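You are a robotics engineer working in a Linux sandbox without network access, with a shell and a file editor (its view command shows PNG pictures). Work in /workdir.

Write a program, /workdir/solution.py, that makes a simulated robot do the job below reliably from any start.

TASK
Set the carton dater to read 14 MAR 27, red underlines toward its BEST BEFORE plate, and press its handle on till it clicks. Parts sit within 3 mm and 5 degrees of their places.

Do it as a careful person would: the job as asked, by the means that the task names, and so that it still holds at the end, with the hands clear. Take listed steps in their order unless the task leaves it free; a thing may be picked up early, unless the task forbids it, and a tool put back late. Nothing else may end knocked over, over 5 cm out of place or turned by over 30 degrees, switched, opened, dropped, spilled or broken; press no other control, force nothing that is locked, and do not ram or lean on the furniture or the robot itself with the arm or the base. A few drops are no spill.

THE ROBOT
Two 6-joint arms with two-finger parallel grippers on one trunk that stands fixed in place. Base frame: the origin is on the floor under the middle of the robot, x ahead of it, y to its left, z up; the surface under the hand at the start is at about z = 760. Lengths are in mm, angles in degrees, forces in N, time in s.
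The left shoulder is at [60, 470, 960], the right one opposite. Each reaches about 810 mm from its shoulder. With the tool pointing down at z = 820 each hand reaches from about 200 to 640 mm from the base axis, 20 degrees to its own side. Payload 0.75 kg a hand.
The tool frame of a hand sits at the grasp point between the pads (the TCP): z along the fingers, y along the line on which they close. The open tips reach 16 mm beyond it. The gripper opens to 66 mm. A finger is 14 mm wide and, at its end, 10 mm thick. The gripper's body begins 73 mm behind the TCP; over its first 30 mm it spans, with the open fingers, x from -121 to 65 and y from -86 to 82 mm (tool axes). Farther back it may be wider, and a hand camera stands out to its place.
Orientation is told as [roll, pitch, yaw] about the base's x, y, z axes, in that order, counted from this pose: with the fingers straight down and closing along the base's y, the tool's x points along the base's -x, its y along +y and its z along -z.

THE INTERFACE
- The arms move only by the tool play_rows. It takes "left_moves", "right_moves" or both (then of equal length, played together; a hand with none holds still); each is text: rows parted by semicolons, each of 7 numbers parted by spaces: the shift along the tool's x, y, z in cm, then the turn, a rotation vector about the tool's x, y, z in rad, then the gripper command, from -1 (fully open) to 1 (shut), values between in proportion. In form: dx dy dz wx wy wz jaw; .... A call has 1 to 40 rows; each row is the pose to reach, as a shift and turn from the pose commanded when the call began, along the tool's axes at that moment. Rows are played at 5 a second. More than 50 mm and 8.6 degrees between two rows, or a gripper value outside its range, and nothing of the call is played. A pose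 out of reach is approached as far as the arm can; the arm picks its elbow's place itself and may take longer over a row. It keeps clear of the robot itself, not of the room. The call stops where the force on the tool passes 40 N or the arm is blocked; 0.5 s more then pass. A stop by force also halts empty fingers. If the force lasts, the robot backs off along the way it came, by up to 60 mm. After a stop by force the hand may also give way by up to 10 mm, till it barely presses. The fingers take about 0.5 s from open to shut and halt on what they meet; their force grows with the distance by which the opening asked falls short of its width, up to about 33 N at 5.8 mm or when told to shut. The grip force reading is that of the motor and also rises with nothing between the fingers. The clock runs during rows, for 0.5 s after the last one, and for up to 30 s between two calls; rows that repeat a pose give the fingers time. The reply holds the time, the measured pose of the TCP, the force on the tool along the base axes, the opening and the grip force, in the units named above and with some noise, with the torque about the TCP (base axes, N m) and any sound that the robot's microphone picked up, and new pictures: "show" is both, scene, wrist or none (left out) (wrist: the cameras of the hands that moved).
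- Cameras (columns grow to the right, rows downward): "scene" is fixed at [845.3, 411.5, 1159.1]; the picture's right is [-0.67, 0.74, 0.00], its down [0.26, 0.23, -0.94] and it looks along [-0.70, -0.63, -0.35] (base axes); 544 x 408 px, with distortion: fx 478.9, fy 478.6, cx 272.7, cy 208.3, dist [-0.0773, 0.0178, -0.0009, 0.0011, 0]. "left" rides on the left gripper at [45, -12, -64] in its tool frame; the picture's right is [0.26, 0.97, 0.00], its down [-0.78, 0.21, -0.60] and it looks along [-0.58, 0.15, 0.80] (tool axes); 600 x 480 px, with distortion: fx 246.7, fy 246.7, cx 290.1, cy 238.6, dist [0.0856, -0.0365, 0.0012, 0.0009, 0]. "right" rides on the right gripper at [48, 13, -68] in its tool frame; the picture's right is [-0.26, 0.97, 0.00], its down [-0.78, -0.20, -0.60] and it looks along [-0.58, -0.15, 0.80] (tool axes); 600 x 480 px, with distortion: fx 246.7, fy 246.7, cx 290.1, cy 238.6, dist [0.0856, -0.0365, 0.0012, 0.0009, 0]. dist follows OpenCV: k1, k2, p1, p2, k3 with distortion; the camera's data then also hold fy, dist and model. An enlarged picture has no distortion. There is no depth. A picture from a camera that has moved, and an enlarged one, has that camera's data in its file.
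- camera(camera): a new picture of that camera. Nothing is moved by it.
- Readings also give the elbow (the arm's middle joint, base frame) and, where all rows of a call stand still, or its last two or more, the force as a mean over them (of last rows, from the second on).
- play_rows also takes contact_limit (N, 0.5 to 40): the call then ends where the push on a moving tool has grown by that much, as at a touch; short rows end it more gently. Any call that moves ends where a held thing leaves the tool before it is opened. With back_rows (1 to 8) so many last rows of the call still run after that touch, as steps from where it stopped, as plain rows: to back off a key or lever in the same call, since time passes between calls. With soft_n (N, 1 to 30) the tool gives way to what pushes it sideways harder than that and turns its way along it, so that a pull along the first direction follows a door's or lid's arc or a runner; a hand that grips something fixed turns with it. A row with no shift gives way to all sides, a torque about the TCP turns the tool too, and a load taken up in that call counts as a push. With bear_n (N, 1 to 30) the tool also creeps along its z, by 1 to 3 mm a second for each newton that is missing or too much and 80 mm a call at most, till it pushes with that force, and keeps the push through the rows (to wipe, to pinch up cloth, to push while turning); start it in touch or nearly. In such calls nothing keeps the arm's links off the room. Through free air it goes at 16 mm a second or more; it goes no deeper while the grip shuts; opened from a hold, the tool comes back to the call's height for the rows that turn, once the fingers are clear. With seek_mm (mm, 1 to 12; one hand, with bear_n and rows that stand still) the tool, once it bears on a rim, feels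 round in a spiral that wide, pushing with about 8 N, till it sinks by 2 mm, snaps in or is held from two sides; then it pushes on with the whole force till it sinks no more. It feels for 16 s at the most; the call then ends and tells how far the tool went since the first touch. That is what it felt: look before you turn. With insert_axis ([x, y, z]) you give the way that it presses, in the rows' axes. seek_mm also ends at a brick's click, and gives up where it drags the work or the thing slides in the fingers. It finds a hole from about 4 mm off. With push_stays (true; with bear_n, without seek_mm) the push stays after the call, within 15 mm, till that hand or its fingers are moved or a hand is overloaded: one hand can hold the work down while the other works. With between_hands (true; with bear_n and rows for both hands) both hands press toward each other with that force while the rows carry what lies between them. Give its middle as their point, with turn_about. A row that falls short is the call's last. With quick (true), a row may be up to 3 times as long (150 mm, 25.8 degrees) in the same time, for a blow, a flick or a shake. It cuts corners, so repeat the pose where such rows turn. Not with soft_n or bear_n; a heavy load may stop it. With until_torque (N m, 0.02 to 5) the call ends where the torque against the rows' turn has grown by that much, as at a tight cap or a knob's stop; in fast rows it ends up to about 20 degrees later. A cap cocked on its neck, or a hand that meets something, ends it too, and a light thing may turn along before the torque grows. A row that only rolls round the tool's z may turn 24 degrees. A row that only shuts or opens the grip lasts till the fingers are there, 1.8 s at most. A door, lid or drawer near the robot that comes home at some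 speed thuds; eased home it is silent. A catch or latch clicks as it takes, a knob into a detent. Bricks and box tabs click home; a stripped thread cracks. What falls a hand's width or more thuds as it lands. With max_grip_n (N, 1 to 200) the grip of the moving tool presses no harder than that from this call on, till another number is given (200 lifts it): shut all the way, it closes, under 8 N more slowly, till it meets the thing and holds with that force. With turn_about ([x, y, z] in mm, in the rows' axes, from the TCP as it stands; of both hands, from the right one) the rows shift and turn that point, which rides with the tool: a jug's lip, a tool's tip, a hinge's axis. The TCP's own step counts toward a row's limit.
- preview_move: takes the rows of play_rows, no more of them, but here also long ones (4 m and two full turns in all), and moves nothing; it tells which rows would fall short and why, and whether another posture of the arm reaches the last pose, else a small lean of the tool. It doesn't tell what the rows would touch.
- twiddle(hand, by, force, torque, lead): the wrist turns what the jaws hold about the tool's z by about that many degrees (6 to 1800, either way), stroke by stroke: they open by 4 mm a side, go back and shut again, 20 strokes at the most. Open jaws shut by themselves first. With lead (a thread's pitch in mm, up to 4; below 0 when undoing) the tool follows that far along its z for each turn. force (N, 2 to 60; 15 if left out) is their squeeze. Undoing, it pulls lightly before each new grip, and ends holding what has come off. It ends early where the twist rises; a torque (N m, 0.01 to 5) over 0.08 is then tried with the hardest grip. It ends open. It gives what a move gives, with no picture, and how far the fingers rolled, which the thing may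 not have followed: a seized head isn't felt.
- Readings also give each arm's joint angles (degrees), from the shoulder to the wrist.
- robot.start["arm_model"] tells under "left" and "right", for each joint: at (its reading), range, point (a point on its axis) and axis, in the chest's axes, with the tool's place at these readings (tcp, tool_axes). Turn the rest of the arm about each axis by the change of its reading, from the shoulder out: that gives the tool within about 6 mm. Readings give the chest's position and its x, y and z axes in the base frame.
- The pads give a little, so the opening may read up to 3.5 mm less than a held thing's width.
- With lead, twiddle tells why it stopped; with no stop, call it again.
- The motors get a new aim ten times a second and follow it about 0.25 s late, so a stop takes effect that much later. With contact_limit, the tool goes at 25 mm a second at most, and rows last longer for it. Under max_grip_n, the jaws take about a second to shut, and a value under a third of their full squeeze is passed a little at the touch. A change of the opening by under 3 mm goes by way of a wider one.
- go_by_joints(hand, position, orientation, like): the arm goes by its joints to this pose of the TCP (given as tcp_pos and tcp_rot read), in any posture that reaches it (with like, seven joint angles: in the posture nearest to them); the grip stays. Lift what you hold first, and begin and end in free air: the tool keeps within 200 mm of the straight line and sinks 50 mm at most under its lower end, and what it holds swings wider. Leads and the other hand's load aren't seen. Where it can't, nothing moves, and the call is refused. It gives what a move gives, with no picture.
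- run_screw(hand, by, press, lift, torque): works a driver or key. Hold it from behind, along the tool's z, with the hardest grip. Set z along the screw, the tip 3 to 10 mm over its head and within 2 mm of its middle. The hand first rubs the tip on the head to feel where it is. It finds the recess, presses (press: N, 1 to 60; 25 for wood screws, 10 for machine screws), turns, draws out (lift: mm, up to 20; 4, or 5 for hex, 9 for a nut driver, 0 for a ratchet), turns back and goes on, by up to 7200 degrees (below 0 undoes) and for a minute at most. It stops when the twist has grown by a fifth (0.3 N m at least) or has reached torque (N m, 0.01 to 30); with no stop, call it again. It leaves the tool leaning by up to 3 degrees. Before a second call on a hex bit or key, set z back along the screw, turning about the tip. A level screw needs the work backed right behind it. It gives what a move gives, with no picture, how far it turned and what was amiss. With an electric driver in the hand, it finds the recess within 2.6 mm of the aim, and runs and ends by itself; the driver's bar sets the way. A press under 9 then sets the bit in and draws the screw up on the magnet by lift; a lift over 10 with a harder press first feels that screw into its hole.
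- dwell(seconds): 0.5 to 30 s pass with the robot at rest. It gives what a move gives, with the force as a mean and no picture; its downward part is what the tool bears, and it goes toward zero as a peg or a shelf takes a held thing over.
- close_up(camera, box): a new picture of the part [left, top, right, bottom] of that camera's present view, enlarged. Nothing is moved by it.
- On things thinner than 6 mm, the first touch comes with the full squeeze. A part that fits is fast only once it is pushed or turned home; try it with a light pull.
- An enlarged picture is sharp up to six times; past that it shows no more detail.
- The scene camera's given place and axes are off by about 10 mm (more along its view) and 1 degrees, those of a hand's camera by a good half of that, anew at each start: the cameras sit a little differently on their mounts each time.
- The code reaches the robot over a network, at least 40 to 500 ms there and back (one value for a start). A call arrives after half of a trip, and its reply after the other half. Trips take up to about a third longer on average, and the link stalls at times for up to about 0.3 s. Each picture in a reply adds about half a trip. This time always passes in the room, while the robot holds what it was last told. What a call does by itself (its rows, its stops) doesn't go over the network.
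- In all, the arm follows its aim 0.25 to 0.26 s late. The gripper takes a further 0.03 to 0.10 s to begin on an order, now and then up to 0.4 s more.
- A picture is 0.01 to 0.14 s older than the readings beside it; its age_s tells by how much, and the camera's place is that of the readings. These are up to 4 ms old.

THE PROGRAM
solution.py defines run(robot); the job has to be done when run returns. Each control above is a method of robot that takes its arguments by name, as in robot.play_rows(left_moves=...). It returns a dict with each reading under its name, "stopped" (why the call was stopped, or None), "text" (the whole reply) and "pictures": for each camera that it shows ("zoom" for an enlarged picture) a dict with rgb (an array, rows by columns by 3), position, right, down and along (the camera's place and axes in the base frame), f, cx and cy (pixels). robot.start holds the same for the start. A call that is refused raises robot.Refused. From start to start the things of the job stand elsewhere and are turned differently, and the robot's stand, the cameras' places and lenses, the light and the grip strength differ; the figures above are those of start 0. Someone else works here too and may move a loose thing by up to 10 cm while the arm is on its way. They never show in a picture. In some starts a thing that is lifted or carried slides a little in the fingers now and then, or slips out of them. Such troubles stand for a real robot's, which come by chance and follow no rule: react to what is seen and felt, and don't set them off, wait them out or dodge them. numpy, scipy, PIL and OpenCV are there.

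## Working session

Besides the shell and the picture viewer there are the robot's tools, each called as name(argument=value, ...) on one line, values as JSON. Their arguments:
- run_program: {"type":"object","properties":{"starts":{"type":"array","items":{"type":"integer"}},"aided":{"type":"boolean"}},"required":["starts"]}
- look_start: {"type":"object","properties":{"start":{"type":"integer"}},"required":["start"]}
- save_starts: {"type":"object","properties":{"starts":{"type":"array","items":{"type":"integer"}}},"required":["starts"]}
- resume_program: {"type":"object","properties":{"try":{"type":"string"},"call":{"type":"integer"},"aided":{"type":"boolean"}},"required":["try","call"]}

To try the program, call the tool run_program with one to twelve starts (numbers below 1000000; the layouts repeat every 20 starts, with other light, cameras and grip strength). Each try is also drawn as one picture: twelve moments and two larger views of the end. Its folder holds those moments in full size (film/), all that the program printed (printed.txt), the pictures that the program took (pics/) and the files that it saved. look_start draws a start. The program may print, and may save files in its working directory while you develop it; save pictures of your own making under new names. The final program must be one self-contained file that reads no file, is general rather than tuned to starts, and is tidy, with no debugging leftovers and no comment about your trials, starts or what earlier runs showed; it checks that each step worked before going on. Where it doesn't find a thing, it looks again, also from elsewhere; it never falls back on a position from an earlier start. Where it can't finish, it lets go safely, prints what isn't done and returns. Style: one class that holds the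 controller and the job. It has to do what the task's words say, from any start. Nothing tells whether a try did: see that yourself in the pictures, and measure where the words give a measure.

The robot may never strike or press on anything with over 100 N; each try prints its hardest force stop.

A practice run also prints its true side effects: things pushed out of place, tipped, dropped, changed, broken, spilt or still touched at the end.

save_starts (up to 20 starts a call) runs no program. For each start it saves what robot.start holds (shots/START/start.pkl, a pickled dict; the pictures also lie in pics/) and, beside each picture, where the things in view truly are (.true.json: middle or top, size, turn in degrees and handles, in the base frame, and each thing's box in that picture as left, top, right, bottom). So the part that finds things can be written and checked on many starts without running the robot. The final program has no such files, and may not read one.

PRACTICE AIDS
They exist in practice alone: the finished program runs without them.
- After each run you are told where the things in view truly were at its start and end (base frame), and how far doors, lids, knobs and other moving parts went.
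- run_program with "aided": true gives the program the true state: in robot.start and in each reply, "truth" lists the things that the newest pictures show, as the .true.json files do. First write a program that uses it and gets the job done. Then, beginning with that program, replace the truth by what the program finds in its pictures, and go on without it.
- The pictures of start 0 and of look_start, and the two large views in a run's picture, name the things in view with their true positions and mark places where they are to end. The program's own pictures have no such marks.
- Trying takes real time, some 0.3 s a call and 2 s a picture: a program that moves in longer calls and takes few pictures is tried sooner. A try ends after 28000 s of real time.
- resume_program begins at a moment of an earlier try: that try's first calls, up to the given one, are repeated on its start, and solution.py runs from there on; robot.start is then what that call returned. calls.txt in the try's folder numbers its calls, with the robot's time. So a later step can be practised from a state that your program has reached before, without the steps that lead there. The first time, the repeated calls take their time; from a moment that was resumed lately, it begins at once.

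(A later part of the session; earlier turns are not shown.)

```bash
cd /workdir; cat src/c_vision.py
```

```text
# ------------------------------------------------------------------------------------ vision
# A view has an image, a focal length, a centre, a pose, and a mask of what the fingers hide.


def pixels(view, points):
    """Where points, given in the camera's frame, fall in the picture."""
    return points[..., :2] / np.maximum(points[..., 2:], 1.0) * view.focal + view.centre


def project(view, points):
    return pixels(view, apply(inv(view.pose), points))


def on_plane(view, spots, height):
    """The points at this height that these pixels show."""
    rays = np.c_[(spots - view.centre) / view.focal, np.ones(len(spots))] @ view.pose[:3, :3].T
    return view.pose[:3, 3] + rays * (height - view.pose[2, 3]) / np.minimum(rays[:, 2:], -0.05)


def sample(image, spots, outside=0.0):
    spots = np.clip(spots, -1e4, 1e4).astype(np.float32)
    return cv2.remap(image, spots[..., 0], spots[..., 1], cv2.INTER_LINEAR, borderValue=(outside,) * 3)


def blind(view, spots):
    return sample(view.mask, spots[None], 1.0)[0] > 0


def finger_mask(view, tips, width):
    mask = np.zeros(view.image.shape[:2], np.float32)
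    for side, corners in finger_lines(width - 1.5, 60):
        corners = np.r_[corners + (0, 0, 1.0), [(-40, side * 80, -60)]]
        cv2.fillConvexPoly(mask, cv2.convexHull(project(view, apply(tips, corners)).astype(np.int32)), 1.0)
    mask[:3] = mask[-3:] = mask[:, :3] = mask[:, -3:] = 1.0
    return mask


def edge_normals(view, seen, edges):
    """The edges' pixels, and in the picture their directions and their ways out."""
    spots = pixels(view, apply(seen, edges[:, :3]))
    along = unit(pixels(view, apply(seen, edges[:, :3] + 0.1 * edges[:, 3:6])) - spots)
    out = pixels(view, apply(seen, edges[:, :3] + 0.1 * edges[:, 6:9])) - spots
    normals = along[:, ::-1] * (-1, 1)
    return spots, along, normals * np.sign((out * normals).sum(1))[:, None]


def strength(change, colours):
    return np.where(colours.any(-1), (change * colours).sum(-1), 0.6 * size(change))


def best_offsets(view, where, edges, grid, blur):
    """The part's pose after each offset of the grid, those first whose edges fit the picture best."""
    seen = inv(view.pose) @ where
    edges = edges[::1 + len(edges) // 160]
    sigma = max(0.8, blur * view.focal / max(seen[2, 3], 30.0))
    smooth = cv2.GaussianBlur(view.image, (0, 0), sigma)
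    normals = edge_normals(view, seen, edges)[2]
    moved = seen @ grid
    spots = pixels(view, edges[:, :3] @ moved[:, :3, :3].transpose(0, 2, 1) + moved[:, None, :3, 3])
    change = sum(sample(cv2.Sobel(smooth, cv2.CV_32F, 1 - axis, axis) * (1 - view.mask[..., None]), spots)
                 * normals[:, axis, None] for axis in (0, 1))
    scores = np.clip(strength(change * sigma / 8, edges[:, 9:]), -6, 12).mean(1)
    return where @ grid[np.argsort(-scores)[:20]]


def seek_edges(view, seen, edges, reach):
    """Looks across each edge, up to reach pixels, for the step of colour that it stands for."""
    spots, along, normals = edge_normals(view, seen, edges)
    steps = np.arange(-np.ceil(reach) - 2, np.ceil(reach) + 2.01, 0.5)
    line = spots[:, None] + steps[:, None] * normals[:, None]
    profile = sum(sample(view.image, line + shift * along[:, None]) for shift in (-1, 0, 1)) / 3
    slope = strength((profile[:, 4:] + profile[:, 3:-1] - profile[:, 1:-3] - profile[:, :-4]) / 3,
                     edges[:, None, 9:])
    before, here, after, steps = slope[:, :-2], slope[:, 1:-1], slope[:, 2:], steps[3:-3]
    peaks = (here >= before) & (here > after) & (here > 3.0)
    merit = peaks * np.sqrt(abs(here)) * np.exp(-0.5 * (steps / reach) ** 2)
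    best = (np.arange(len(edges)), merit.argmax(1))
    shift = steps[best[1]] + 0.25 * (before - after)[best] / np.minimum((before - 2 * here + after)[best], -1e-6)
    found = merit.max(1) > 0
    return normals, (spots * normals).sum(1) + shift * found, found, ~blind(view, spots)


def fit_edges(view, where, edges, reaches, spread, prior=None):
    """Fits a part's pose to the picture, looking for its edges less far (in mm) in each round.

    spread tells how far, along and about the part's axes, the pose is expected to lie from the prior.
    """
    seen = inv(view.pose) @ where
    prior = seen if prior is None else inv(view.pose) @ prior
    scale = view.focal / max(np.median(apply(seen, edges[:, :3])[:, 2]), 30.0) if len(edges) else 1.0
    if len(edges) < 12 or seen[2, 3] < 20:
        return SimpleNamespace(pose=where, score=0.0, count=0, edges=edges, good=np.zeros(len(edges), bool))
    stiffness, noise = np.diag(1 / np.square(spread)), max(0.4, 0.1 * scale)
    for reach in reaches:
        reach = max(2.0, reach * scale)
        normals, targets, found, clear = seek_edges(view, seen, edges, reach)
        for round_ in range(4):
            points = apply(seen, edges[:, :3])
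            misses = targets - (pixels(view, points) * normals).sum(1)
            pull = (np.c_[normals, -(normals * points[:, :2]).sum(1) / points[:, 2]]
                    * view.focal / points[:, 2:]) @ seen[:3, :3]
            slopes = np.c_[pull, np.radians(np.cross(edges[:, :3], pull))]
            tolerance = max(1.5 * noise, 0.7 * reach / (1 + round_))
            weights = (found & clear) / (1 + (misses / tolerance) ** 2) ** 2 / (8 * noise**2)
            step = np.linalg.solve(slopes.T @ (slopes * weights[:, None]) + stiffness,
                                   slopes.T @ (weights * misses) - stiffness @ twist(inv(prior) @ seen))
            seen = seen @ pose(step[:3], step[3:])
    good = found & clear & (abs(misses) < 2.5 * noise)
    return SimpleNamespace(pose=view.pose @ seen, score=good.sum() / max(clear.sum(), 30), count=good.sum(),
                           edges=edges, good=good)


def blobs(view, mask, height, gap):
    """The pose, length and width of each patch of the mask, taken to lie at this height."""
    mask = cv2.morphologyEx((mask & (view.mask == 0)).astype(np.uint8), cv2.MORPH_CLOSE, np.ones((gap, gap)))
    for contour in cv2.findContours(mask, cv2.RETR_EXTERNAL, cv2.CHAIN_APPROX_NONE)[0]:
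        if len(contour) >= 10:
            points = on_plane(view, contour[:, 0].astype(float), height)
            (x, y), (length, width), yaw = cv2.minAreaRect(points[:, :2].astype(np.float32))
            if 150 < x < 660 and abs(y) < 640:
                yield flat(x, y, height, yaw + 90 * (length < width)), max(length, width), min(length, width)


def red_bars(view, height):
    """The poses of the red patches that may be the frame's plate or the handle's grip."""
    red, green, blue = cv2.GaussianBlur(view.image, (0, 0), 0.8).transpose(2, 0, 1) + 8
    return [where for where, length, width in blobs(view, (red > 1.5 * green) & (red > 1.5 * blue), height, 5)
            if 55 < length < 150 and 8 < width < 45]


def rests(form, where, others):
    """Whether a part can be here: neither in the air nor in the table or in another part."""
    points = apply(where, corners(form.boxes))
    middle = apply(where, (form.boxes[0].low + form.boxes[0].high) / 2)[None]
    return -8 < points[:, 2].min() - TABLE < 42 and all(gap(middle, *other) > 3 for other in others)


def find_large(view, name, form, tilt, others=()):
    """Finds the frame by its red plate, the handle by its red grip or the case by its brown."""
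    height = TABLE + form.height
    if name == "case":
        red, green, blue = cv2.GaussianBlur(view.image, (0, 0), 0.8).transpose(2, 0, 1) + 8
        brown = (red > 1.15 * green) & (red < 2.1 * green) & (green < 1.5 * blue) & (green < 135)
        guesses = [where for where, length, width in blobs(view, brown, height, 7)
                   if 130 < length < 230 and 85 < width < 155]
        grid = offsets((28, 4), (28, 4), (24, 12), (9, 3))
    else:
        guesses = red_bars(view, height)
        grid = offsets((30, 2.5), (10, 2.5), (24, 12), (4, 2))
    if name == "frame":
        guesses = [where @ flat(0, 0, 0, yaw) @ pose((0, 21, 0)) for where in guesses for yaw in (0, 180)]
    fits = []
    for guess in guesses:
        for start in best_offsets(view, guess, visible_edges(form, guess, view, others, False), grid, 1.8)[:9:3]:
            fit = SimpleNamespace(pose=start)
            for fine, reaches in ((False, (6, 4, 2.5, 1.5)), (True, (1.0, 0.8, 0.6))):
                fit = fit_edges(view, fit.pose, visible_edges(form, fit.pose, view, others, fine), reaches,
                                (30, 30, 20, tilt, tilt, 10), start)
            if fit.score > 0.6 and fit.count > 0.55 * len(fit.edges):
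                fits.append(fit)
    return max(fits, key=lambda fit: fit.count, default=None)


TOP_GRID = np.stack(np.meshgrid(np.arange(-12, 12.1, 0.5), np.arange(-15, 15.1, 0.5)), -1)


def top_pattern(name):
    """How a block's top looks in green light, two pixels to the mm."""
    canvas = np.ones((8 * 49, 8 * 37), np.float32)
    for figure in (outlines(GLYPHS[name]), [UNDERLINE]):
        cv2.fillPoly(canvas, [np.round((corners + (9, 12)) * 16 + 3.5).astype(np.int32) for corners in figure], 0.0)
    return cv2.resize(canvas, (37, 49), interpolation=cv2.INTER_AREA)


PATTERNS = {name: top_pattern(name) for name in GLYPHS}


def read_top(view, where):
    """For each glyph, how well a block's top near this pose matches it, and the pose that matches."""
    points = apply(where, np.dstack([TOP_GRID, np.zeros(TOP_GRID.shape[:2])]))
    grain = max(apply(inv(view.pose), where[:3, 3])[2], 30.0) / view.focal
    patch = sample(cv2.GaussianBlur(view.image[..., 1], (0, 0), max(0.3, 0.2 / grain)), project(view, points))
    readings = []
    for name, pattern in PATTERNS.items():
        match = cv2.matchTemplate(patch, cv2.GaussianBlur(pattern, (0, 0), max(0.5, 1.6 * grain)),
                                  cv2.TM_CCOEFF_NORMED)
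        _, score, _, (column, row) = cv2.minMaxLoc(match)
        readings.append(SimpleNamespace(name=name, score=score, pose=where @ pose((column / 2 - 3, row / 2 - 3, 0))))
    return sorted(readings, key=lambda reading: -reading.score)


def find_blocks(view):
    """Finds the blocks that stand upright by their red underlines, and reads their glyphs."""
    height = TABLE + 36
    span = int(4.5 * view.focal / (view.pose[2, 3] - height)) * 2 + 1
    redness = cv2.GaussianBlur(view.image[..., 0] - view.image[..., 1], (0, 0), 0.6)
    ridges = cv2.morphologyEx(redness, cv2.MORPH_TOPHAT, cv2.getStructuringElement(cv2.MORPH_ELLIPSE, (span, span)))
    found = []
    for level in (25, 45, 70):
        for where, length, width in blobs(view, ridges > level, height, 1):
            if 9 < length < 19 and width < 4.5 and all(size(apply(inv(block.pose) @ where, (0, 9.5, 0))[:2]) > 22
                                                       or block.score < 0.85 for block in found):
                guesses = [where @ flat(0, 0, 0, yaw + turn) @ pose((0, 9.5, 0))
                           for yaw in (0, 180) for turn in (-5, 0, 5)]
                found.append(max((read_top(view, guess)[0] for guess in guesses), key=lambda block: block.score))
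    blocks = []
    for block in sorted(found, key=lambda block: -block.score):
        if block.score > 0.8 and all(size(block.pose[:2, 3] - other.pose[:2, 3]) > 14 for other in blocks):
            blocks.append(block)
    return blocks


TUMBLES = Rotation.random(6000, random_state=0).as_matrix()
COMPASS = np.array([(np.cos(angle), np.sin(angle)) for angle in np.radians(np.arange(0, 360, 15))])
BLOCK_MIDDLE = np.array([0, 0, -14.0])
WOBBLES = np.array([pose(BLOCK_MIDDLE + 0.8 * wobble[:3], 6 * wobble[3:]) @ pose(-BLOCK_MIDDLE)
                    for wobble in np.random.default_rng(0).normal(size=(1500, 6))])


def wooden_patches(view, others):
    """The outlines of the patches that have a block's colour and size but are none of the others."""
    red, green, blue = cv2.GaussianBlur(view.image, (0, 0), 0.8).transpose(2, 0, 1)
    wood = (red - blue > 0.13 * red + 4) & (green - blue > 0.42 * (red - blue))
    _, labels, stats, _ = cv2.connectedComponentsWithStats((red > 1.8 * green + 6).astype(np.uint8))
    rubber = stats[labels, cv2.CC_STAT_AREA] < (18 * view.focal / (view.pose[2, 3] - TABLE - 45)) ** 2
    wood = cv2.morphologyEx(((wood | rubber) & (view.mask == 0)).astype(np.uint8), cv2.MORPH_CLOSE, np.ones((5, 5)))
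    for form, where in others:
        for part in (part for part in form.boxes if part.wooden):
            spots = project(view, apply(where, corners([part], 1.5)))
            cv2.fillConvexPoly(wood, cv2.convexHull(spots.astype(np.int32)), 0)
    wood = cv2.morphologyEx(wood, cv2.MORPH_OPEN, np.ones((3, 3)))
    for contour in cv2.findContours(wood, cv2.RETR_EXTERNAL, cv2.CHAIN_APPROX_NONE)[0]:
        ground = on_plane(view, contour[:, 0].astype(float), TABLE + 20)[:, :2].astype(np.float32)
        if 250 < cv2.contourArea(cv2.convexHull(ground)) < 1700:
            yield contour[:, 0].astype(float)


def tumbled_blocks(view, contour):
    """The poses of a block, well apart from each other, whose outlines come nearest to this one."""
    rays = np.c_[(contour - view.centre) / view.focal, np.ones(len(contour))]
    facing = pose(turn=np.degrees(np.cross((0, 0, 1), unit(rays.mean(0)))))
    rays = rays @ facing[:3, :3]
    reaches = (rays[:, :2] / rays[:, 2:] @ COMPASS.T).max(0)
    points = TUMBLES @ (corners(BLOCK_BOXES, -1.0) - BLOCK_MIDDLE).T
    nearness = 1 + points[:, 2:] / size(on_plane(view, contour, TABLE + 20).mean(0) - view.pose[:3, 3])
    spans = (COMPASS @ (points[:, :2] / nearness)).max(2) + 1.1
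    centring = COMPASS @ np.linalg.pinv(COMPASS)
    seen, models = reaches - reaches @ centring, spans - spans @ centring
    distances = models @ seen / (seen @ seen)
    chosen = []
    for index in np.argsort(size(models - distances[:, None] * seen))[:400]:
        if len(chosen) < 40 and all(np.sum(TUMBLES[index] * TUMBLES[other]) < 2.9 for other in chosen):
            chosen.append(index)
            shift = np.linalg.pinv(COMPASS) @ (reaches * distances[index] - spans[index])
            where = pose((*shift, distances[index]))
            where[:3, :3] = TUMBLES[index]
            yield view.pose @ facing @ where @ pose(-BLOCK_MIDDLE)


def reads(view, name, where):
    """Whether a part shows no other glyph than its own."""
    return name not in GLYPHS or lean(where) > 30 or read_top(view, where)[0].name == name


def settled(view, form, where):
    """A measured pose, made level if it nearly is, and otherwise kept out of the table."""
    if not askew(where):
        return levelled(where)
    ray = view.pose[:3, 3] - where[:3, 3]
    return pose(ray / ray[2] * max(0, TABLE - apply(where, corners(form.boxes, -0.7))[:, 2].min())) @ where


def find_fallen(view, name, others, hints=()):
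    """Finds a part in any pose in which it may rest on the table or on other parts."""
    form, fits = SHAPES[name], []
    if name == "handle":
        guesses = [bar @ pose(turn=(roll, 0, 0)) @ pose((0, 0, 9.6)) for height in (15, 50)
                   for bar in red_bars(view, TABLE + height) for roll in range(-150, 151, 25)]
        grid, blur, rounds = offsets((16, 4), (6, 3), (6, 3), (6, 6)), 1.8, ((5, 3, 2), (1.2, 0.8, 0.6))
    else:
        guesses = [where for contour in wooden_patches(view, others) for where in tumbled_blocks(view, contour)]
        grid, blur, rounds = WOBBLES, 0.5, ((1.5, 1.0), (0.6, 0.4, 0.4))
    for guess in (*hints, *guesses):
        fit = SimpleNamespace(pose=best_offsets(view, guess, visible_edges(form, guess, view), grid, blur)[0])
        for reaches in rounds:
            fit = fit_edges(view, fit.pose, visible_edges(form, fit.pose, view, others), reaches, (10,) * 6, guess)
        if fit.score > 0.72 and fit.count > 110 and rests(form, fit.pose, others) and reads(view, name, fit.pose):
            fits.append(fit)
    return max(fits, key=lambda fit: fit.count * fit.score**2, default=None)
```

```bash
cd /workdir; sed -n 1,330p src/d_ctrl.py
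```

```text
# ------------------------------------------------------------------------------------- grips
# A grip is the pose of the fingertips in a part's frame. Costs of 100 or more mean: it will not do.

FAR = 500.0  # farther from the robot than this, unknown things may stand on the table
BODY = box((-125, -86, -200), (64, 82, -89))  # the gripper's body, in the frame of the tips
PLATFORM = box((-400, -700, 0), (185, 700, 835))  # what the arms stand on
REGRASP = 45.0  # the cost of leaving a fallen part on its side for one more try


def grasp(depth, yaw, tilt, shift=0):
    """A grip at a depth under a part's top; shift and tilt go toward the camera's side of the hand."""
    return flat(0, 0, -depth, yaw) @ DOWN @ pose((shift, 0, 0), (0, -tilt, 0))


def grips(name):
    """The ways of holding a standing part, each with what speaks against it."""
    if name == "handle":
        return [(grasp(14, yaw, tilt, 10), 0) for yaw in (0, 180) for tilt in (0, 15, 30, -15)]
    return [(grasp(depth, yaw, tilt), (depth < 10) + 4 * (yaw % 180 > 0))
            for depth in (10, 7) for yaw in (0, 90, 180, 270) for tilt in (0, 15, 30, -15)]


def righting_grips(name, where):
    """The same for a part that is askew: a block is held by its head or its ends, a lying handle by a post."""
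    if name != "handle":
        by_head = [grasp(7, yaw, tilt) for yaw in (0, 90, 180, 270) for tilt in range(-180, 180, 10)]
        by_ends = [flat(0, 0, -15.5, yaw) @ pose(turn=(roll, 0, 0)) for yaw in range(0, 360, 15) for roll in (-90, 90)]
        return [(grip @ pose((0, 0, beyond)), 2 * (beyond < 0)) for grip in by_head + by_ends for beyond in (3, -1)]
    if lean(where) < 45:
        return grips(name)
    return [(pose((x, 0, 0)) @ grasp(depth, yaw, side * tilt) @ pose((0, 0, 4)), 0)
            for x in (-49, 49) for yaw in (90, 270) for depth in (31, 32.5, 34, 35.5)
            for side in (-1, 1) for tilt in (68, 72, 80, 90, 100, 110, 120)]


def on_table(name, turned):
    """The pose in which a part, turned like this, touches the table over the origin."""
    where = pose(-turned[:3, 3]) @ turned
    return raised(where, TABLE - apply(where, corners(SHAPES[name].boxes))[:, 2].min())


def attitudes(name):
    """The poses in which a fallen part may be set on the table, each with the cost of what is left to do."""
    if name == "handle":
        turns = [((side * tilt, 0, 0), cost) for tilt, cost in ((6, 1), (12, 3), (99, REGRASP)) for side in (-1, 1)]
    else:
        turns = [(tilt * axis, cost) for tilt, cost in ((10, 2), (82, REGRASP), (105, REGRASP)) for axis in RING[::2]]
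    return [(on_table(name, pose(turn=turn)), cost) for turn, cost in [((0, 0, 0), 0)] + turns]


def breadth(name, grip):
    """How wide a part is between the fingers."""
    return grip[:3, 1] ** 2 @ ((9.3, 19.7, 19.2) if name == "handle" else (20.2, 26.2, 31.0))


def opening(name, grip):
    """How far the fingers open around a part; a fallen block may have little room beside it."""
    return breadth(name, grip) + (17 if name == "handle" else 12 if lean(grip @ DOWN) < 37 else 9)


def way_off(name, where, grip):
    """The shift by which the open fingers leave a part: upward, unless the handle's bar is over them."""
    if name == "handle" and lean(where) < 45 < lean(grip @ DOWN):
        return -40 * unit((where @ grip)[:3, 2] * (1, 1, 0))
    return np.array([0, 0, 32.0])


FINGER_GRID = np.array([(x, side, out * max(10, 1.5 + 0.4 * up), up)
                        for up in (0, 4, 9, 14, 20, 26, 38, 52) for side in (-1, 1) for out in (0, 1)
                        for x in (-max(7, 5 + 0.32 * up), 0, max(7, 5 + 0.22 * up))])
BODY_POINTS = np.array([*itertools.product(np.linspace(-125, 64, 5), np.linspace(-86, 82, 5), (-89, -119)),
                        *((62, y, -72) for y in (-34, 0, 34))])  # the last three are on the camera


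def hand_points(width):
    """Points on the fingers and on the gripper's body, in the frame of the tips."""
    x, side, out, up = FINGER_GRID.T
    return np.r_[np.c_[x, side * (width / 2 + out), -up], BODY_POINTS]


def slant(tips):
    """The cost of leaning the hand."""
    angle = lean(tips @ DOWN)
    return (angle / 18) ** 2 if angle < 63 else 200.0


def cramping(name, where, grip, others):
    """The cost of having little room for the hand at a part, and on its way off."""
    tips, shift = where @ grip, way_off(name, where, grip)
    points = np.vstack([apply(tips, hand_points(opening(name, grip))) + share * shift for share in (0, 0.2, 0.5, 1)])
    room = gap(points, SHAPES[name], where) if lean(where) > 45 else np.inf
    points = np.r_[points, apply(tips, hand_points(breadth(name, grip)))]
    body = apply(tips, BODY_POINTS)
    room = min(room, points[:, 2].min() - TABLE, (body[:, 2].min() - TABLE - 8) / 4)
    for form, other in others:
        room = min(room, gap(points, form, other), distance(apply(inv(tips) @ other, corners(form.boxes)), BODY))
    exposed = points if askew(where) else body
    overreach = exposed[exposed[:, 2] < TABLE + 70, 0].max(initial=FAR) - FAR
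    return 100 * (room < 0.5) + max(0, 3.5 - room) ** 2 + (overreach / 4) ** 2


# --------------------------------------------------------------------------------------- job

CLEAR_HEIGHT = TABLE + 85  # whatever travels stays above this
CARRY_HEIGHT = TABLE + 52  # but a load goes lower where it can, so that it would not fall far
FINEST = np.array([0.05, 0, 0, 0.12, 0.12, 0.35])  # smaller turns of the joints are not tried
SHOULDER_ONLY = np.arange(6) == 1
RELAY = 10.0  # the cost of putting a part down and taking it again
STILL = (8, 8, 4, 0.3, 0.3, 8)  # spread of the pose of a part that stands level
LOOSE = (8, 8, 8, 4, 4, 4)  # and of one that is askew
IN_HAND = np.array([(4, 0.5, 4), (0.7, 8, 0.7)])  # the pads leave a part free to slide and to pivot only
NEARBY = offsets((7, 1), (7, 1), (9, 4.5), (6, 3))
CLOSE_BY = offsets((3, 0.6), (3, 0.6), (2, 2), (1.5, 1.5))
TRIALS = ((0, 0), (0, 0), (1.3, 0), (-1.3, 0), (0, 1.3), (0, -1.3), (2.2, 0), (-2.2, 0))  # aims at a hole, in turn
SLID = offsets((9, 1), z=(9, 1), turn=(24, 3), axis=(0, 1, 0))


class Dater:
    """Controls both arms and does the job. A step that goes wrong raises RuntimeError."""

    def __init__(self, robot):
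        self.robot = robot
        self.reply = robot.start
        self.things = {}  # the poses of the loose parts that are known
        self.traces = {}  # where the parts that are lost were last
        self.strays = set()  # the parts that have been lost, and so may have fallen over
        self.attempts = {name: [] for name in SEATS}  # the closing axes with which a part was not got hold of
        self.fitted = []
        self.clicked = False
        self.sightings = []
        self.taken_spots = []
        self.brink = None  # the table is known to reach this near to the robot
        self.arms = [self.new_arm(hand) for hand in HANDS]

    def new_arm(self, hand):
        picture = self.reply["pictures"][hand]
        given = inv(read_pose(self.reply, hand)) @ self.camera_pose(picture)
        camera = pose((47.5, -12.6 * SIDE[hand], -68))
        camera[:3, :3] = given[:3, :3]
        return SimpleNamespace(
            hand=hand, command=None, width=66.0, trail=np.array([FRICTION, FRICTION]), offsets=np.zeros(6),
            given=given, camera=inv(TIPS) @ camera, mount=np.zeros(3), balance=np.ones(3),
            lens=(picture["f"], np.array([picture["cx"], picture["cy"]])), holds=None, hold=None,
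            nearness=0.0, catches=0, righting=False, stopped=False)

    def call(self, control, **arguments):
        """Uses one of the robot's controls, and listens for the handle's catch."""
        try:
            reply = getattr(self.robot, control)(**arguments)
        except self.robot.Refused as refusal:
            raise RuntimeError(f"{control} was refused: {refusal}") from None
        if set(DATE) <= set(self.fitted):
            self.clicked |= any(sound in str(reply.get("heard")) for sound in ("snap", "click"))
        return reply

    # ------------------------------------------------------------------------------ moving

    def joints(self, arm):
        return backward(arm.hand, read_pose(self.reply, arm.hand))

    def tips_at(self, arm, joints):
        return forward(arm.hand, joints + arm.offsets) @ TIPS

    def tips(self, arm):
        return self.tips_at(arm, self.joints(arm))

    def solve(self, arm, tips):
        return backward(arm.hand, tips @ inv(TIPS)) - arm.offsets

    def strain(self, arm, tips):
        """How awkward a pose is for an arm: 0 if it is easy, 100 or more if it is out of reach."""
        _, shoulder, elbow, roll, pitch, spin = self.solve(arm, tips)
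        within = 31 < elbow < 160 and shoulder < 66 and abs(roll) < 85 and 12 < pitch < 120 and abs(spin) < 168
        clear = distance(apply(tips, BODY_POINTS), PLATFORM) > 10 and tips[0, 3] > PLATFORM.high[0] + 35
        return (100 * (not (within and clear)) + (max(0, 62 - elbow) / 10) ** 2
                + (max(0, abs(spin) - 145) / 20) ** 2 + (max(0, 35 - pitch) / 15) ** 2)

    def aim(self, arm, joints, ways=np.zeros(6)):
        """The command that brings the soft joints here when they come by these ways (-1, 0 or 1)."""
        spread = size((forward(arm.hand, joints)[:3, 3] - SHOULDER[arm.hand])[:2])
        sag = np.array([0, -spread / 310, -0.35, 0, 0, 0])
        falling, rising = arm.trail
        return joints + sag + np.where(ways > 0, rising, np.where(ways < 0, -falling, (rising - falling) / 2))

    def anchor(self, arm, joints):
        """Goes by joints, which makes the commanded pose known again."""
        command = self.aim(arm, joints)
        tool = forward(arm.hand, command)
        angles = Rotation.from_matrix((tool @ DOWN)[:3, :3]).as_euler("xyz", degrees=True)
        self.reply = self.call("go_by_joints", hand=arm.hand, position=tool[:3, 3].tolist(),
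                               orientation=angles.tolist(), like=list(self.reply[arm.hand + "_joint angles"]))
        arm.command, arm.stopped = command, False

    def play(self, arm, commands):
        """Plays joint commands as rows, with further rows where a step would be too long."""
        rows, last = [], arm.command
        for command in commands:
            step = twist(inv(forward(arm.hand, last)) @ forward(arm.hand, command))
            count = 1 + int(max(size(step[:3]) / 46, size(step[3:]) / 8.2))
            rows += [last + (command - last) * (index + 1) / count for index in range(count)]
            last = command
        jaw = 1 - arm.width / 33
        while rows:
            count = 1
            while count < min(40, len(rows)) and abs(rows[count] - arm.command).sum() < 170:
                count += 1
            origin = inv(forward(arm.hand, arm.command))
            steps = [twist(origin @ forward(arm.hand, row)) for row in rows[:count]]
            text = "; ".join(" ".join(f"{value:.5f}" for value in (*step[:3] / 10, *np.radians(step[3:]), jaw))
                             for step in steps)
            self.reply = self.call("play_rows", **{arm.hand + "_moves": text}, show="none")
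            arm.command, rows = rows[count - 1], rows[count:]
            if self.reply["stopped"]:
                arm.command, arm.stopped = self.aim(arm, self.joints(arm)), True
                raise RuntimeError(f"the {arm.hand} arm was {self.reply['stopped']}")

    def learn(self, arm, aimed, ways):
        """Learns the friction from how far the joints have stayed short in free air."""
        short = (aimed - self.joints(arm)) * ways
        arm.trail += 0.6 * np.clip(short, -FRICTION, FRICTION) * [ways < 0, ways > 0]
        arm.trail = np.clip(arm.trail, -0.2 * FRICTION, 3 * FRICTION)

    def follow(self, arm, path, free=True):
        """Leads the joints along a path against their friction."""
        steps = np.diff([self.joints(arm)] + path, axis=0)
        steps[-1] = steps[-3:].sum(0)
        ways = np.sign(steps) * (abs(steps) > 0.01)
        commands = [self.aim(arm, joints, way) for joints, way in zip(path, ways)]
        self.play(arm, commands + commands[-1:] * 2 + [self.aim(arm, path[-1])])
        if free:
            self.learn(arm, path[-1], ways[-1])

    def nudge(self, arm, turn, free=True):
        """Turns some joints a little, and leaves the others to their friction."""
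        aimed, ways = self.joints(arm) + turn, np.sign(turn)
        push, rest = (np.where(ways, self.aim(arm, aimed, way), arm.command) for way in (ways, 0 * ways))
        self.play(arm, [push] * 3 + [rest])
        if free:
            self.learn(arm, aimed, ways)

    def line(self, arm, start, goal, step):
        """Joint angles along a straight line of the fingertips, setting off and arriving gently."""
        first, last = self.solve(arm, start), self.solve(arm, goal)
        count = 1 + int(1.5 * max(size(goal[:3, 3] - start[:3, 3]) / step, size(twist(inv(start) @ goal)[3:]) / 7.5,
                                  abs(last - first).max() / 7.5))
        path = []
        for share in np.linspace(0, 1, count + 1)[1:]:
            share = share**2 * (3 - 2 * share)
            between = self.tips_at(arm, first + share * (last - first))
            between[:3, 3] = start[:3, 3] + share * (goal[:3, 3] - start[:3, 3])
            path.append(self.solve(arm, between))
        return path

    def move(self, arm, goal, step=12.0, free=True):
        self.follow(arm, self.line(arm, self.tips(arm), goal, step), free)

    def lowest(self, arm, tips):
        """The height of the lowest point of a hand and of what it holds."""
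        points = hand_points(arm.width)
        if arm.holds:
            points = np.r_[points, apply(arm.hold, corners(SHAPES[arm.holds].boxes))]
        return apply(tips, points)[:, 2].min()

    def travel(self, arm, goal):
        """Goes up, across and down to the goal, once the other arm has made room."""
        other = self.arms[arm is self.arms[0]]
        if self.tips(other)[1, 3] * SIDE[other.hand] < 330:
            self.park(other)
        self.cross(arm, goal)

    def safe_height(self, arm, start, goal):
        """How high a hand and its load have to stay on their way."""
        if not arm.holds or arm.righting:
            return CLEAR_HEIGHT
        load = np.vstack([apply(self.tips_at(arm, joints) @ arm.hold, corners(SHAPES[arm.holds].boxes))
                          for joints in self.line(arm, start, goal, 20.0)])
        tall = [where[:2, 3] for where in self.things.values() if where[2, 3] > CARRY_HEIGHT - 8]
        if load[:, 0].max() > FAR or load[:, 0].min() < PLATFORM.high[0] + 20:
            return CLEAR_HEIGHT
        return CLEAR_HEIGHT if any(size(load[:, :2] - spot).min() < 110 for spot in tall) else CARRY_HEIGHT

    def route(self, arm, start, goal, height, bulge):
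        """Joint angles for the way up to a height, across in a bow toward the shoulder, and down."""
        def lifted(tips):
            return raised(tips, max(0, height - self.lowest(arm, tips)))

        straight = self.line(arm, lifted(start), lifted(goal), 16.0 if arm.holds else 40.0)
        inward = bulge * unit((SHOULDER[arm.hand] - start[:3, 3]) * (1, 1, 0))
        across = [self.solve(arm, lifted(pose(np.sin(angle) * inward) @ self.tips_at(arm, joints)))
                  for angle, joints in zip(np.linspace(0, np.pi, len(straight) + 1)[1:], straight)]
        return self.line(arm, start, lifted(start), 20.0) + across + self.line(arm, lifted(goal), goal, 20.0)

    def cross(self, arm, goal):
        """Goes to the goal by the straightest safe way that the joints' ranges allow."""
        start = self.tips(arm)
        if size(goal[:2, 3] - start[:2, 3]) > 12 or size(twist(inv(start) @ goal)[3:]) > 10:
            routes = [self.route(arm, start, goal, self.safe_height(arm, start, goal), 0)]
            routes += [self.route(arm, start, goal, CLEAR_HEIGHT, bulge) for bulge in (50, 100)]
            path = min(routes, key=lambda route: abs(route - np.clip(route, *RANGES)).max() // 2)
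        else:
            path = self.line(arm, start, goal, 20.0)
        self.follow(arm, path)
        if size(self.tips(arm)[:3, 3] - goal[:3, 3]) > 20:
            arm.stopped = True
            raise RuntimeError(f"the {arm.hand} arm did not get where it should")

    def resting(self, arm):
        return flat(340, 380 * SIDE[arm.hand], 960) @ DOWN

    def park(self, arm):
        self.cross(arm, self.resting(arm))

    def miss(self, arm, joints, goal, point):
        """How far a point that rides with the tips is from its goal: x, y, z and yaw."""
        tips = self.tips_at(arm, joints)
        return np.r_[apply(goal, point) - apply(tips, point), twist(goal @ inv(tips))[5]]

    def correction(self, arm, goal, point):
        """The turns of the joints that take that miss away; the elbow is too coarse for this."""
        joints, trials = self.joints(arm), np.diag((1, 1, 0, 0.4, 1, 1))
        miss = self.miss(arm, joints, goal, point)
        slopes = np.array([miss - self.miss(arm, joints + trial, goal, point) for trial in trials]).T
        turn = np.linalg.lstsq(slopes, miss, rcond=None)[0] @ trials
        return turn * (abs(turn) > FINEST)

    def line_up(self, arm, goal, point=(0, 0, 0)):
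        """Brings the hand to where the shoulder alone would lower it onto the goal."""
        for _ in range(8):
            turn = self.correction(arm, goal, point) * ~SHOULDER_ONLY
            if not turn.any():
```

```bash
cd /workdir; sed -n 331,620p src/d_ctrl.py
```

```text
                return
            self.nudge(arm, turn)

    def lower(self, arm, goal, entry, point=(0, 0, 0), overshoot=0.0):
        """Lowers the hand, most exactly at the height of entry, till it is at the goal or is held up.

        Tells how far above the goal it stays.
        """
        def step(to):
            return self.correction(arm, raised(goal, max(to, -overshoot)), point) * SHOULDER_ONLY

        def height():
            return -self.miss(arm, self.joints(arm), goal, point)[2]

        self.line_up(arm, raised(goal, entry), point)
        self.nudge(arm, step(entry - 5), free=False)
        stalls = 0
        while height() > 1.5 - overshoot / 2 and stalls < 3:
            last = height()
            level = last if arm.holds else max(0, last - 4.5)  # a held part is led by its hole
            sideways = self.correction(arm, raised(goal, level), point) * ~SHOULDER_ONLY
            self.nudge(arm, step(last - 4.5 - 1.5 * stalls) + sideways, free=False)
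            stalls = stalls + 1 if last - height() < 0.7 else 0
        return height()

    def set_jaws(self, arm, width):
        if width != arm.width:
            arm.width = width
            self.play(arm, [arm.command] * 3)

    # ----------------------------------------------------------------------------- looking

    def camera_pose(self, picture):
        matrix = pose(picture["position"])
        matrix[:3, :3] = Rotation.from_matrix(np.c_[picture["right"], picture["down"], picture["along"]]).as_matrix()
        return matrix

    def eye(self, arm, tips):
        return tips @ pose(turn=arm.mount) @ arm.camera

    def photograph(self, arm, points=None):
        """Takes the whole picture, or an enlarged one of these points."""
        low, extent = np.zeros(2), np.array([600.0, 480.0])
        if points is not None:
            focal, centre = arm.lens
            seen = apply(inv(self.eye(arm, self.tips(arm))), points)
            spots = np.clip(seen[:, :2] / np.maximum(seen[:, 2:], 1) * focal * 1.03 + centre, 0, extent)
            part = extent * np.clip((np.ptp(spots, axis=0) / extent).max(), 0.18, 1)
            low, extent = np.clip((spots.min(0) + spots.max(0) - part) / 2, 0, extent - part), part
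        reply = self.call("close_up", camera=arm.hand, box=[int(value) for value in (*low, *(low + extent))])
        return reply["pictures"]["zoom"]

    def view_of(self, arm, picture):
        joints = backward(arm.hand, self.camera_pose(picture) @ inv(arm.given))
        tips = self.tips_at(arm, joints)
        view = SimpleNamespace(image=(picture["rgb"] * arm.balance).astype(np.float32), focal=picture["f"],
                               centre=np.array([picture["cx"], picture["cy"]]), pose=self.eye(arm, tips),
                               tips=tips, joints=joints)
        view.mask = finger_mask(view, tips, self.reply[arm.hand + "_grip_width"])
        return view

    def look(self, arm, point, radius):
        return self.view_of(arm, self.photograph(arm, point + radius * RING))

    def look_at(self, arm, points, where, margin):
        """An enlarged view of some points of a part, with a margin around them."""
        points = apply(where, points)
        return self.view_of(arm, self.photograph(arm, np.vstack([points + shift for shift in margin * RING])))

    def vantage(self, arm, point, reach, turn=0.0):
        """A pose from which the camera has a free view of a point, leaning as little as it may."""
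        x, y = point[:2] - SHOULDER[arm.hand][:2]
        stand_off = flat(0, 0, 0, turn) @ DOWN @ pose(np.array([0.26, 0, -1]) * reach - arm.camera[:3, 3])
        choices = [flat(*point, np.degrees(np.arctan2(y, x))) @ pose(turn=(0, -tilt, 0)) @ stand_off
                   for tilt in range(0, 50, 7)]
        choices = [raised(tips, max(0, CLEAR_HEIGHT - self.lowest(arm, tips))) for tips in choices]
        costs = [self.strain(arm, tips) + 0.3 * index for index, tips in enumerate(choices)]
        return choices[np.argmin(costs)] if min(costs) < 50 else None

    def watch(self, point, reach, turn=0.0):
        """Takes a camera, if it may be that of an empty hand, to a view of a point. Tells whose it is."""
        for arm in sorted(self.arms, key=lambda arm: (arm.holds is not None, size(point - SHOULDER[arm.hand]))):
            tips = self.vantage(arm, point, reach, turn)
            if tips is not None:
                self.travel(arm, tips)
                self.set_jaws(arm, 0.0 if arm.holds else 66.0)
                return arm
        return None

    def places(self, name):
        return [self.things["frame"] @ seat for seat in SEATS[name]]

    def form(self, name):
        return frame_with(self.fitted) if name == "frame" else SHAPES[name]

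    def known(self, but=None):
        """The shapes and poses of the parts that stand about."""
        return [(self.form(name), where) for name, where in self.things.items() if name != but]

    def others(self, name, arm, view):
        """The parts that may hide a part in this view."""
        held = [] if arm.holds in (None, name) else [(SHAPES[arm.holds], view.tips @ arm.hold)]
        return self.known(name) + held

    def track(self, arm, view, name, guess, grid, spread=STILL):
        """Measures a part that is within a grid of offsets from the guess."""
        form = BLANK if arm.righting and name in GLYPHS else self.form(name)
        others = self.others(name, arm, view)
        edges = visible_edges(form, guess, view, others)
        edges = edges[~blind(view, project(view, apply(guess, edges[:, :3])))] if len(edges) else edges
        starts = [guess, *best_offsets(view, guess, edges, grid, 0.7)[:7:3]] if len(edges) > 20 else [guess]
        fits = []
        for start in starts:
            fit = SimpleNamespace(pose=start)
            for reaches in ((2, 1.2), (0.7, 0.4, 0.4)):
                fit = fit_edges(view, fit.pose, visible_edges(form, fit.pose, view, others), reaches, spread, guess)
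            fits.append(fit)
        return max(fits, key=lambda fit: fit.count)

    def forget(self, name, trace):
        self.things.pop(name, None)
        self.traces[name] = trace[:3, 3]
        self.strays.add(name)

    def lose(self, name):
        self.forget(name, self.things[name])
        raise RuntimeError(f"part {name} is not where it was expected")

    def observe(self, arm, view, name, grid):
        """Measures a loose part anew, and forgets it if it is gone."""
        where = self.things[name]
        tilt = inv(levelled(where)) @ where
        fit = self.track(arm, view, name, where, inv(tilt) @ grid @ tilt, LOOSE if askew(where) else STILL)
        if fit.score < (0.5 if askew(where) else 0.65) or not reads(view, name, fit.pose):
            self.lose(name)
        self.things[name] = settled(view, SHAPES[name], fit.pose)

    def check_hold(self, arm):
        """Measures how the held part sits between the fingers; if that fails, it is to be set down anew."""
        view = self.look_at(arm, corners(SHAPES[arm.holds].boxes), self.tips(arm) @ arm.hold, 8)
        spread = np.sqrt(IN_HAND**2 @ arm.hold[:3, :3] ** 2).ravel()
        fit = self.track(arm, view, arm.holds, view.tips @ arm.hold, inv(arm.hold) @ SLID @ arm.hold, spread)
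        if fit.score > 0.55:
            ray = apply(fit.pose, (0, 0, -SHAPES[arm.holds].height)) - view.pose[:3, 3]
            arm.hold = inv(view.tips) @ pose(ray / abs(ray[2]) * arm.nearness) @ fit.pose
        elif not arm.righting:
            arm.righting = True
            raise RuntimeError(f"part {arm.holds} is not seen to sit well between the fingers")

    def is_free(self, arm, view, points):
        """Whether the bare table shows at these points, as far as the hand lets them be seen."""
        for form, where in self.others(None, arm, view)[-1:]:
            for part in form.boxes:
                points = points[~behind(part, apply(inv(where), view.pose[:3, 3]), apply(inv(where), points), 3)]
        spots = project(view, points)
        colours = sample(view.image, spots[None])[0][~blind(view, spots)]
        table = np.median(view.image[view.mask == 0], axis=0).mean()
        return np.sum((np.ptp(colours, axis=1) > 0.25 * colours.max(1)) | (colours.max(1) < 0.35 * table)) < 8

    def scan(self, arm, view):
        """Notes every loose part that this view shows standing."""
        busy = self.fitted + [other.holds for other in self.arms]
        for name in ("frame", "case", "handle"):
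            fit = None if name in busy else find_large(view, name, self.form(name), 0.5, self.others(name, arm, view))
            if fit is not None and (name != "handle" or rests(SHAPES[name], fit.pose, self.known(name))):
                self.things[name] = levelled(fit.pose)
        for block in find_blocks(view):
            fit = None if block.name in busy else self.track(arm, view, block.name, block.pose, NEARBY)
            if fit is not None and fit.score > 0.65:
                self.things[block.name] = levelled(fit.pose)

    def seek_fallen(self, arm, view, name):
        """Looks for a part that may lie anyhow; what may be a block gets a closer look."""
        hints = [self.things[name]] if name in self.things else []
        points = [on_plane(view, patch, TABLE + 20).mean(0) for patch in wooden_patches(view, self.known(name))]
        points = [hint[:3, 3] for hint in hints] or sorted(points, key=lambda point: size(point - self.traces[name]))
        for view in [view] if name == "handle" else (self.look(arm, point, 40) for point in points[:4]):
            fit = find_fallen(view, name, self.others(name, arm, view), hints)
            if fit is not None:
                self.things[name] = settled(view, SHAPES[name], fit.pose)
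                return

    def search(self, name):
        """Looks where a part was last, then ever farther from there and from changing sides."""
        trace = self.traces.get(name, np.array([380.0, 0.0, TABLE]))[:2]
        spots = [trace] * 3 + sorted((np.array([x, y]) for x in (310, 430) for y in range(-480, 481, 120)),
                                     key=lambda spot: size(spot - trace))
        for spot, turn in zip(spots, itertools.cycle((0, 70, -70, 0))):
            point = np.r_[spot, TABLE + 25]
            arm = self.watch(point, 270, turn)
            if arm:
                view = self.look(arm, point, 140)
                self.scan(arm, view)
                if name != "frame" and name in self.strays:
                    self.seek_fallen(arm, view, name)
            if name in self.things:
                return
        raise RuntimeError(f"part {name} was not found")

    # -------------------------------------------------------------------------- calibrating

    def calibrate(self):
        for arm in self.arms:
            self.anchor(arm, self.solve(arm, raised(self.resting(arm), 40)))
        for arm in self.arms:
            pictures = []
            for x, y, z, yaw in ((330, 330, 1020, 0), (440, 240, 1000, -20), (330, 120, 1010, -20)):
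                self.travel(arm, flat(x, y * SIDE[arm.hand], z, yaw * SIDE[arm.hand]) @ DOWN)
                pictures.append(self.photograph(arm))
            self.calibrate_camera(arm, pictures)
            for picture, name in itertools.product(pictures, ("frame", "case", "handle")):
                self.sight(arm, self.view_of(arm, picture), name)
        for name in ("frame", "case"):
            if name not in self.things:
                self.search(name)
        for arm in self.arms[::-1]:
            near, far = sorted(("frame", "case"), key=lambda name: size(self.things[name][:3, 3] - SHOULDER[arm.hand]))
            for name, reach, turn in ((far, 270, 0), (near, 280, 0), (near, 200, 125), (near, 250, 65),
                                      (near, 200, 0), (near, 250, -65), (near, 200, -125)):
                tips = self.vantage(arm, self.things[name][:3, 3], reach, turn)
                if tips is not None:
                    self.travel(arm, tips)
                    if not self.sight(arm, self.look(arm, self.things[name][:3, 3], 115), name):
                        self.sight(arm, self.view_of(arm, self.photograph(arm)), name)
        self.brink = min(apply(where, corners(SHAPES[name].boxes))[:, 0].min() for name, where in self.things.items())
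        self.traces = dict.fromkeys(DATE, self.things["case"][:3, 3])
        if "handle" in self.things:
            self.traces["handle"] = self.things.pop("handle")[:3, 3]

    def calibrate_camera(self, arm, pictures):
        """Takes the colour balance from the table and the camera's place from the fingers."""
        colours = np.vstack([picture["rgb"][:200:4, ::4].reshape(-1, 3) for picture in pictures]).astype(float)
        white = np.median(colours[colours.sum(1) >= np.median(colours.sum(1))], axis=0)
        arm.balance = white.mean() / white
        view = self.view_of(arm, pictures[0])
        brightest = np.max([picture["rgb"] for picture in pictures], axis=0)
        view.image, view.mask, view.pose = 16 * np.sqrt(brightest.astype(np.float32)), 0 * view.mask, arm.camera
        edges = finger_edges(self.reply[arm.hand + "_grip_width"])
        fits = [fit_edges(view, start, edges, (2.5, 1.5, 0.8, 0.6), (9, 9, 9, 0.3, 0.3, 0.3))
                for start in best_offsets(view, np.eye(4), edges, offsets((21, 1.5), (21, 1.5), (24, 2)), 0.9)[:8]]
        arm.camera = pose(-max(fits, key=lambda fit: fit.count).pose[:3, 3]) @ arm.camera

    def sight(self, arm, view, name):
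        """Looks for a large part; the frame and the case serve as landmarks for the calibration."""
        fit = find_large(view, name, SHAPES[name], 6.0)
        if fit is None or fit.count < 0.65 * len(fit.edges):
            return False
        if name == "handle":
            self.things[name] = levelled(fit.pose)
            return True
        new = SimpleNamespace(name=name, pose=fit.pose)
        marks = [new] + [sighting.mark for sighting in self.sightings if sighting.mark.name == name]
        sighting = SimpleNamespace(arm=arm, joints=view.joints, seen=inv(view.pose) @ fit.pose, mark=marks[-1])
        self.sightings.append(sighting)
        self.adjust()
        error = self.disagreement(sighting)
        if size(error[:2]) > 10 + abs(error[2]):  # someone has moved it
            sighting.mark, new.pose = new, fit.pose
            self.adjust()
        return True

    def disagreement(self, sighting):
        seen = self.eye(sighting.arm, self.tips_at(sighting.arm, sighting.joints)) @ sighting.seen
        error = inv(sighting.mark.pose) @ seen
        return twist(error @ flat(0, 0, 0, 180 * (sighting.mark.name == "case" and error[0, 0] < 0)))

    def adjust(self):
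        """Fits the joints' offsets and the cameras' turns so that the sightings agree and lie level."""
        marks = list({id(sighting.mark): sighting.mark for sighting in self.sightings}.values())

        def misses(values, tolerance):
            for arm, own in zip(self.arms, values[:18].reshape(2, 9)):
                arm.offsets, arm.mount = own[:6], own[6:]
            for mark, (x, y, yaw) in zip(marks, values[18:].reshape(-1, 3)):
                self.things[mark.name] = mark.pose = flat(x, y, TABLE + SHAPES[mark.name].height, yaw)
            errors = np.array([self.disagreement(sighting) * 220 / size(sighting.seen[:3, 3])
                               for sighting in self.sightings]) / (1, 1, 1.5, 0.6, 0.5, 0.3)
            errors /= (1 + (size(errors)[:, None] / tolerance) ** 2) ** 0.4
            return np.r_[errors.ravel(), values[:18] / np.tile((2, 2, 2, 5, 5, 5, 0.8, 0.8, 0.8), 2)]

        values = np.concatenate([np.zeros(18)] + [np.r_[mark.pose[:2, 3], heading(mark.pose)] for mark in marks])
        for tolerance in (12.0, 4.0):
            values = least_squares(misses, values, x_scale="jac", max_nfev=12, args=(tolerance,)).x
        misses(values, 4.0)
```

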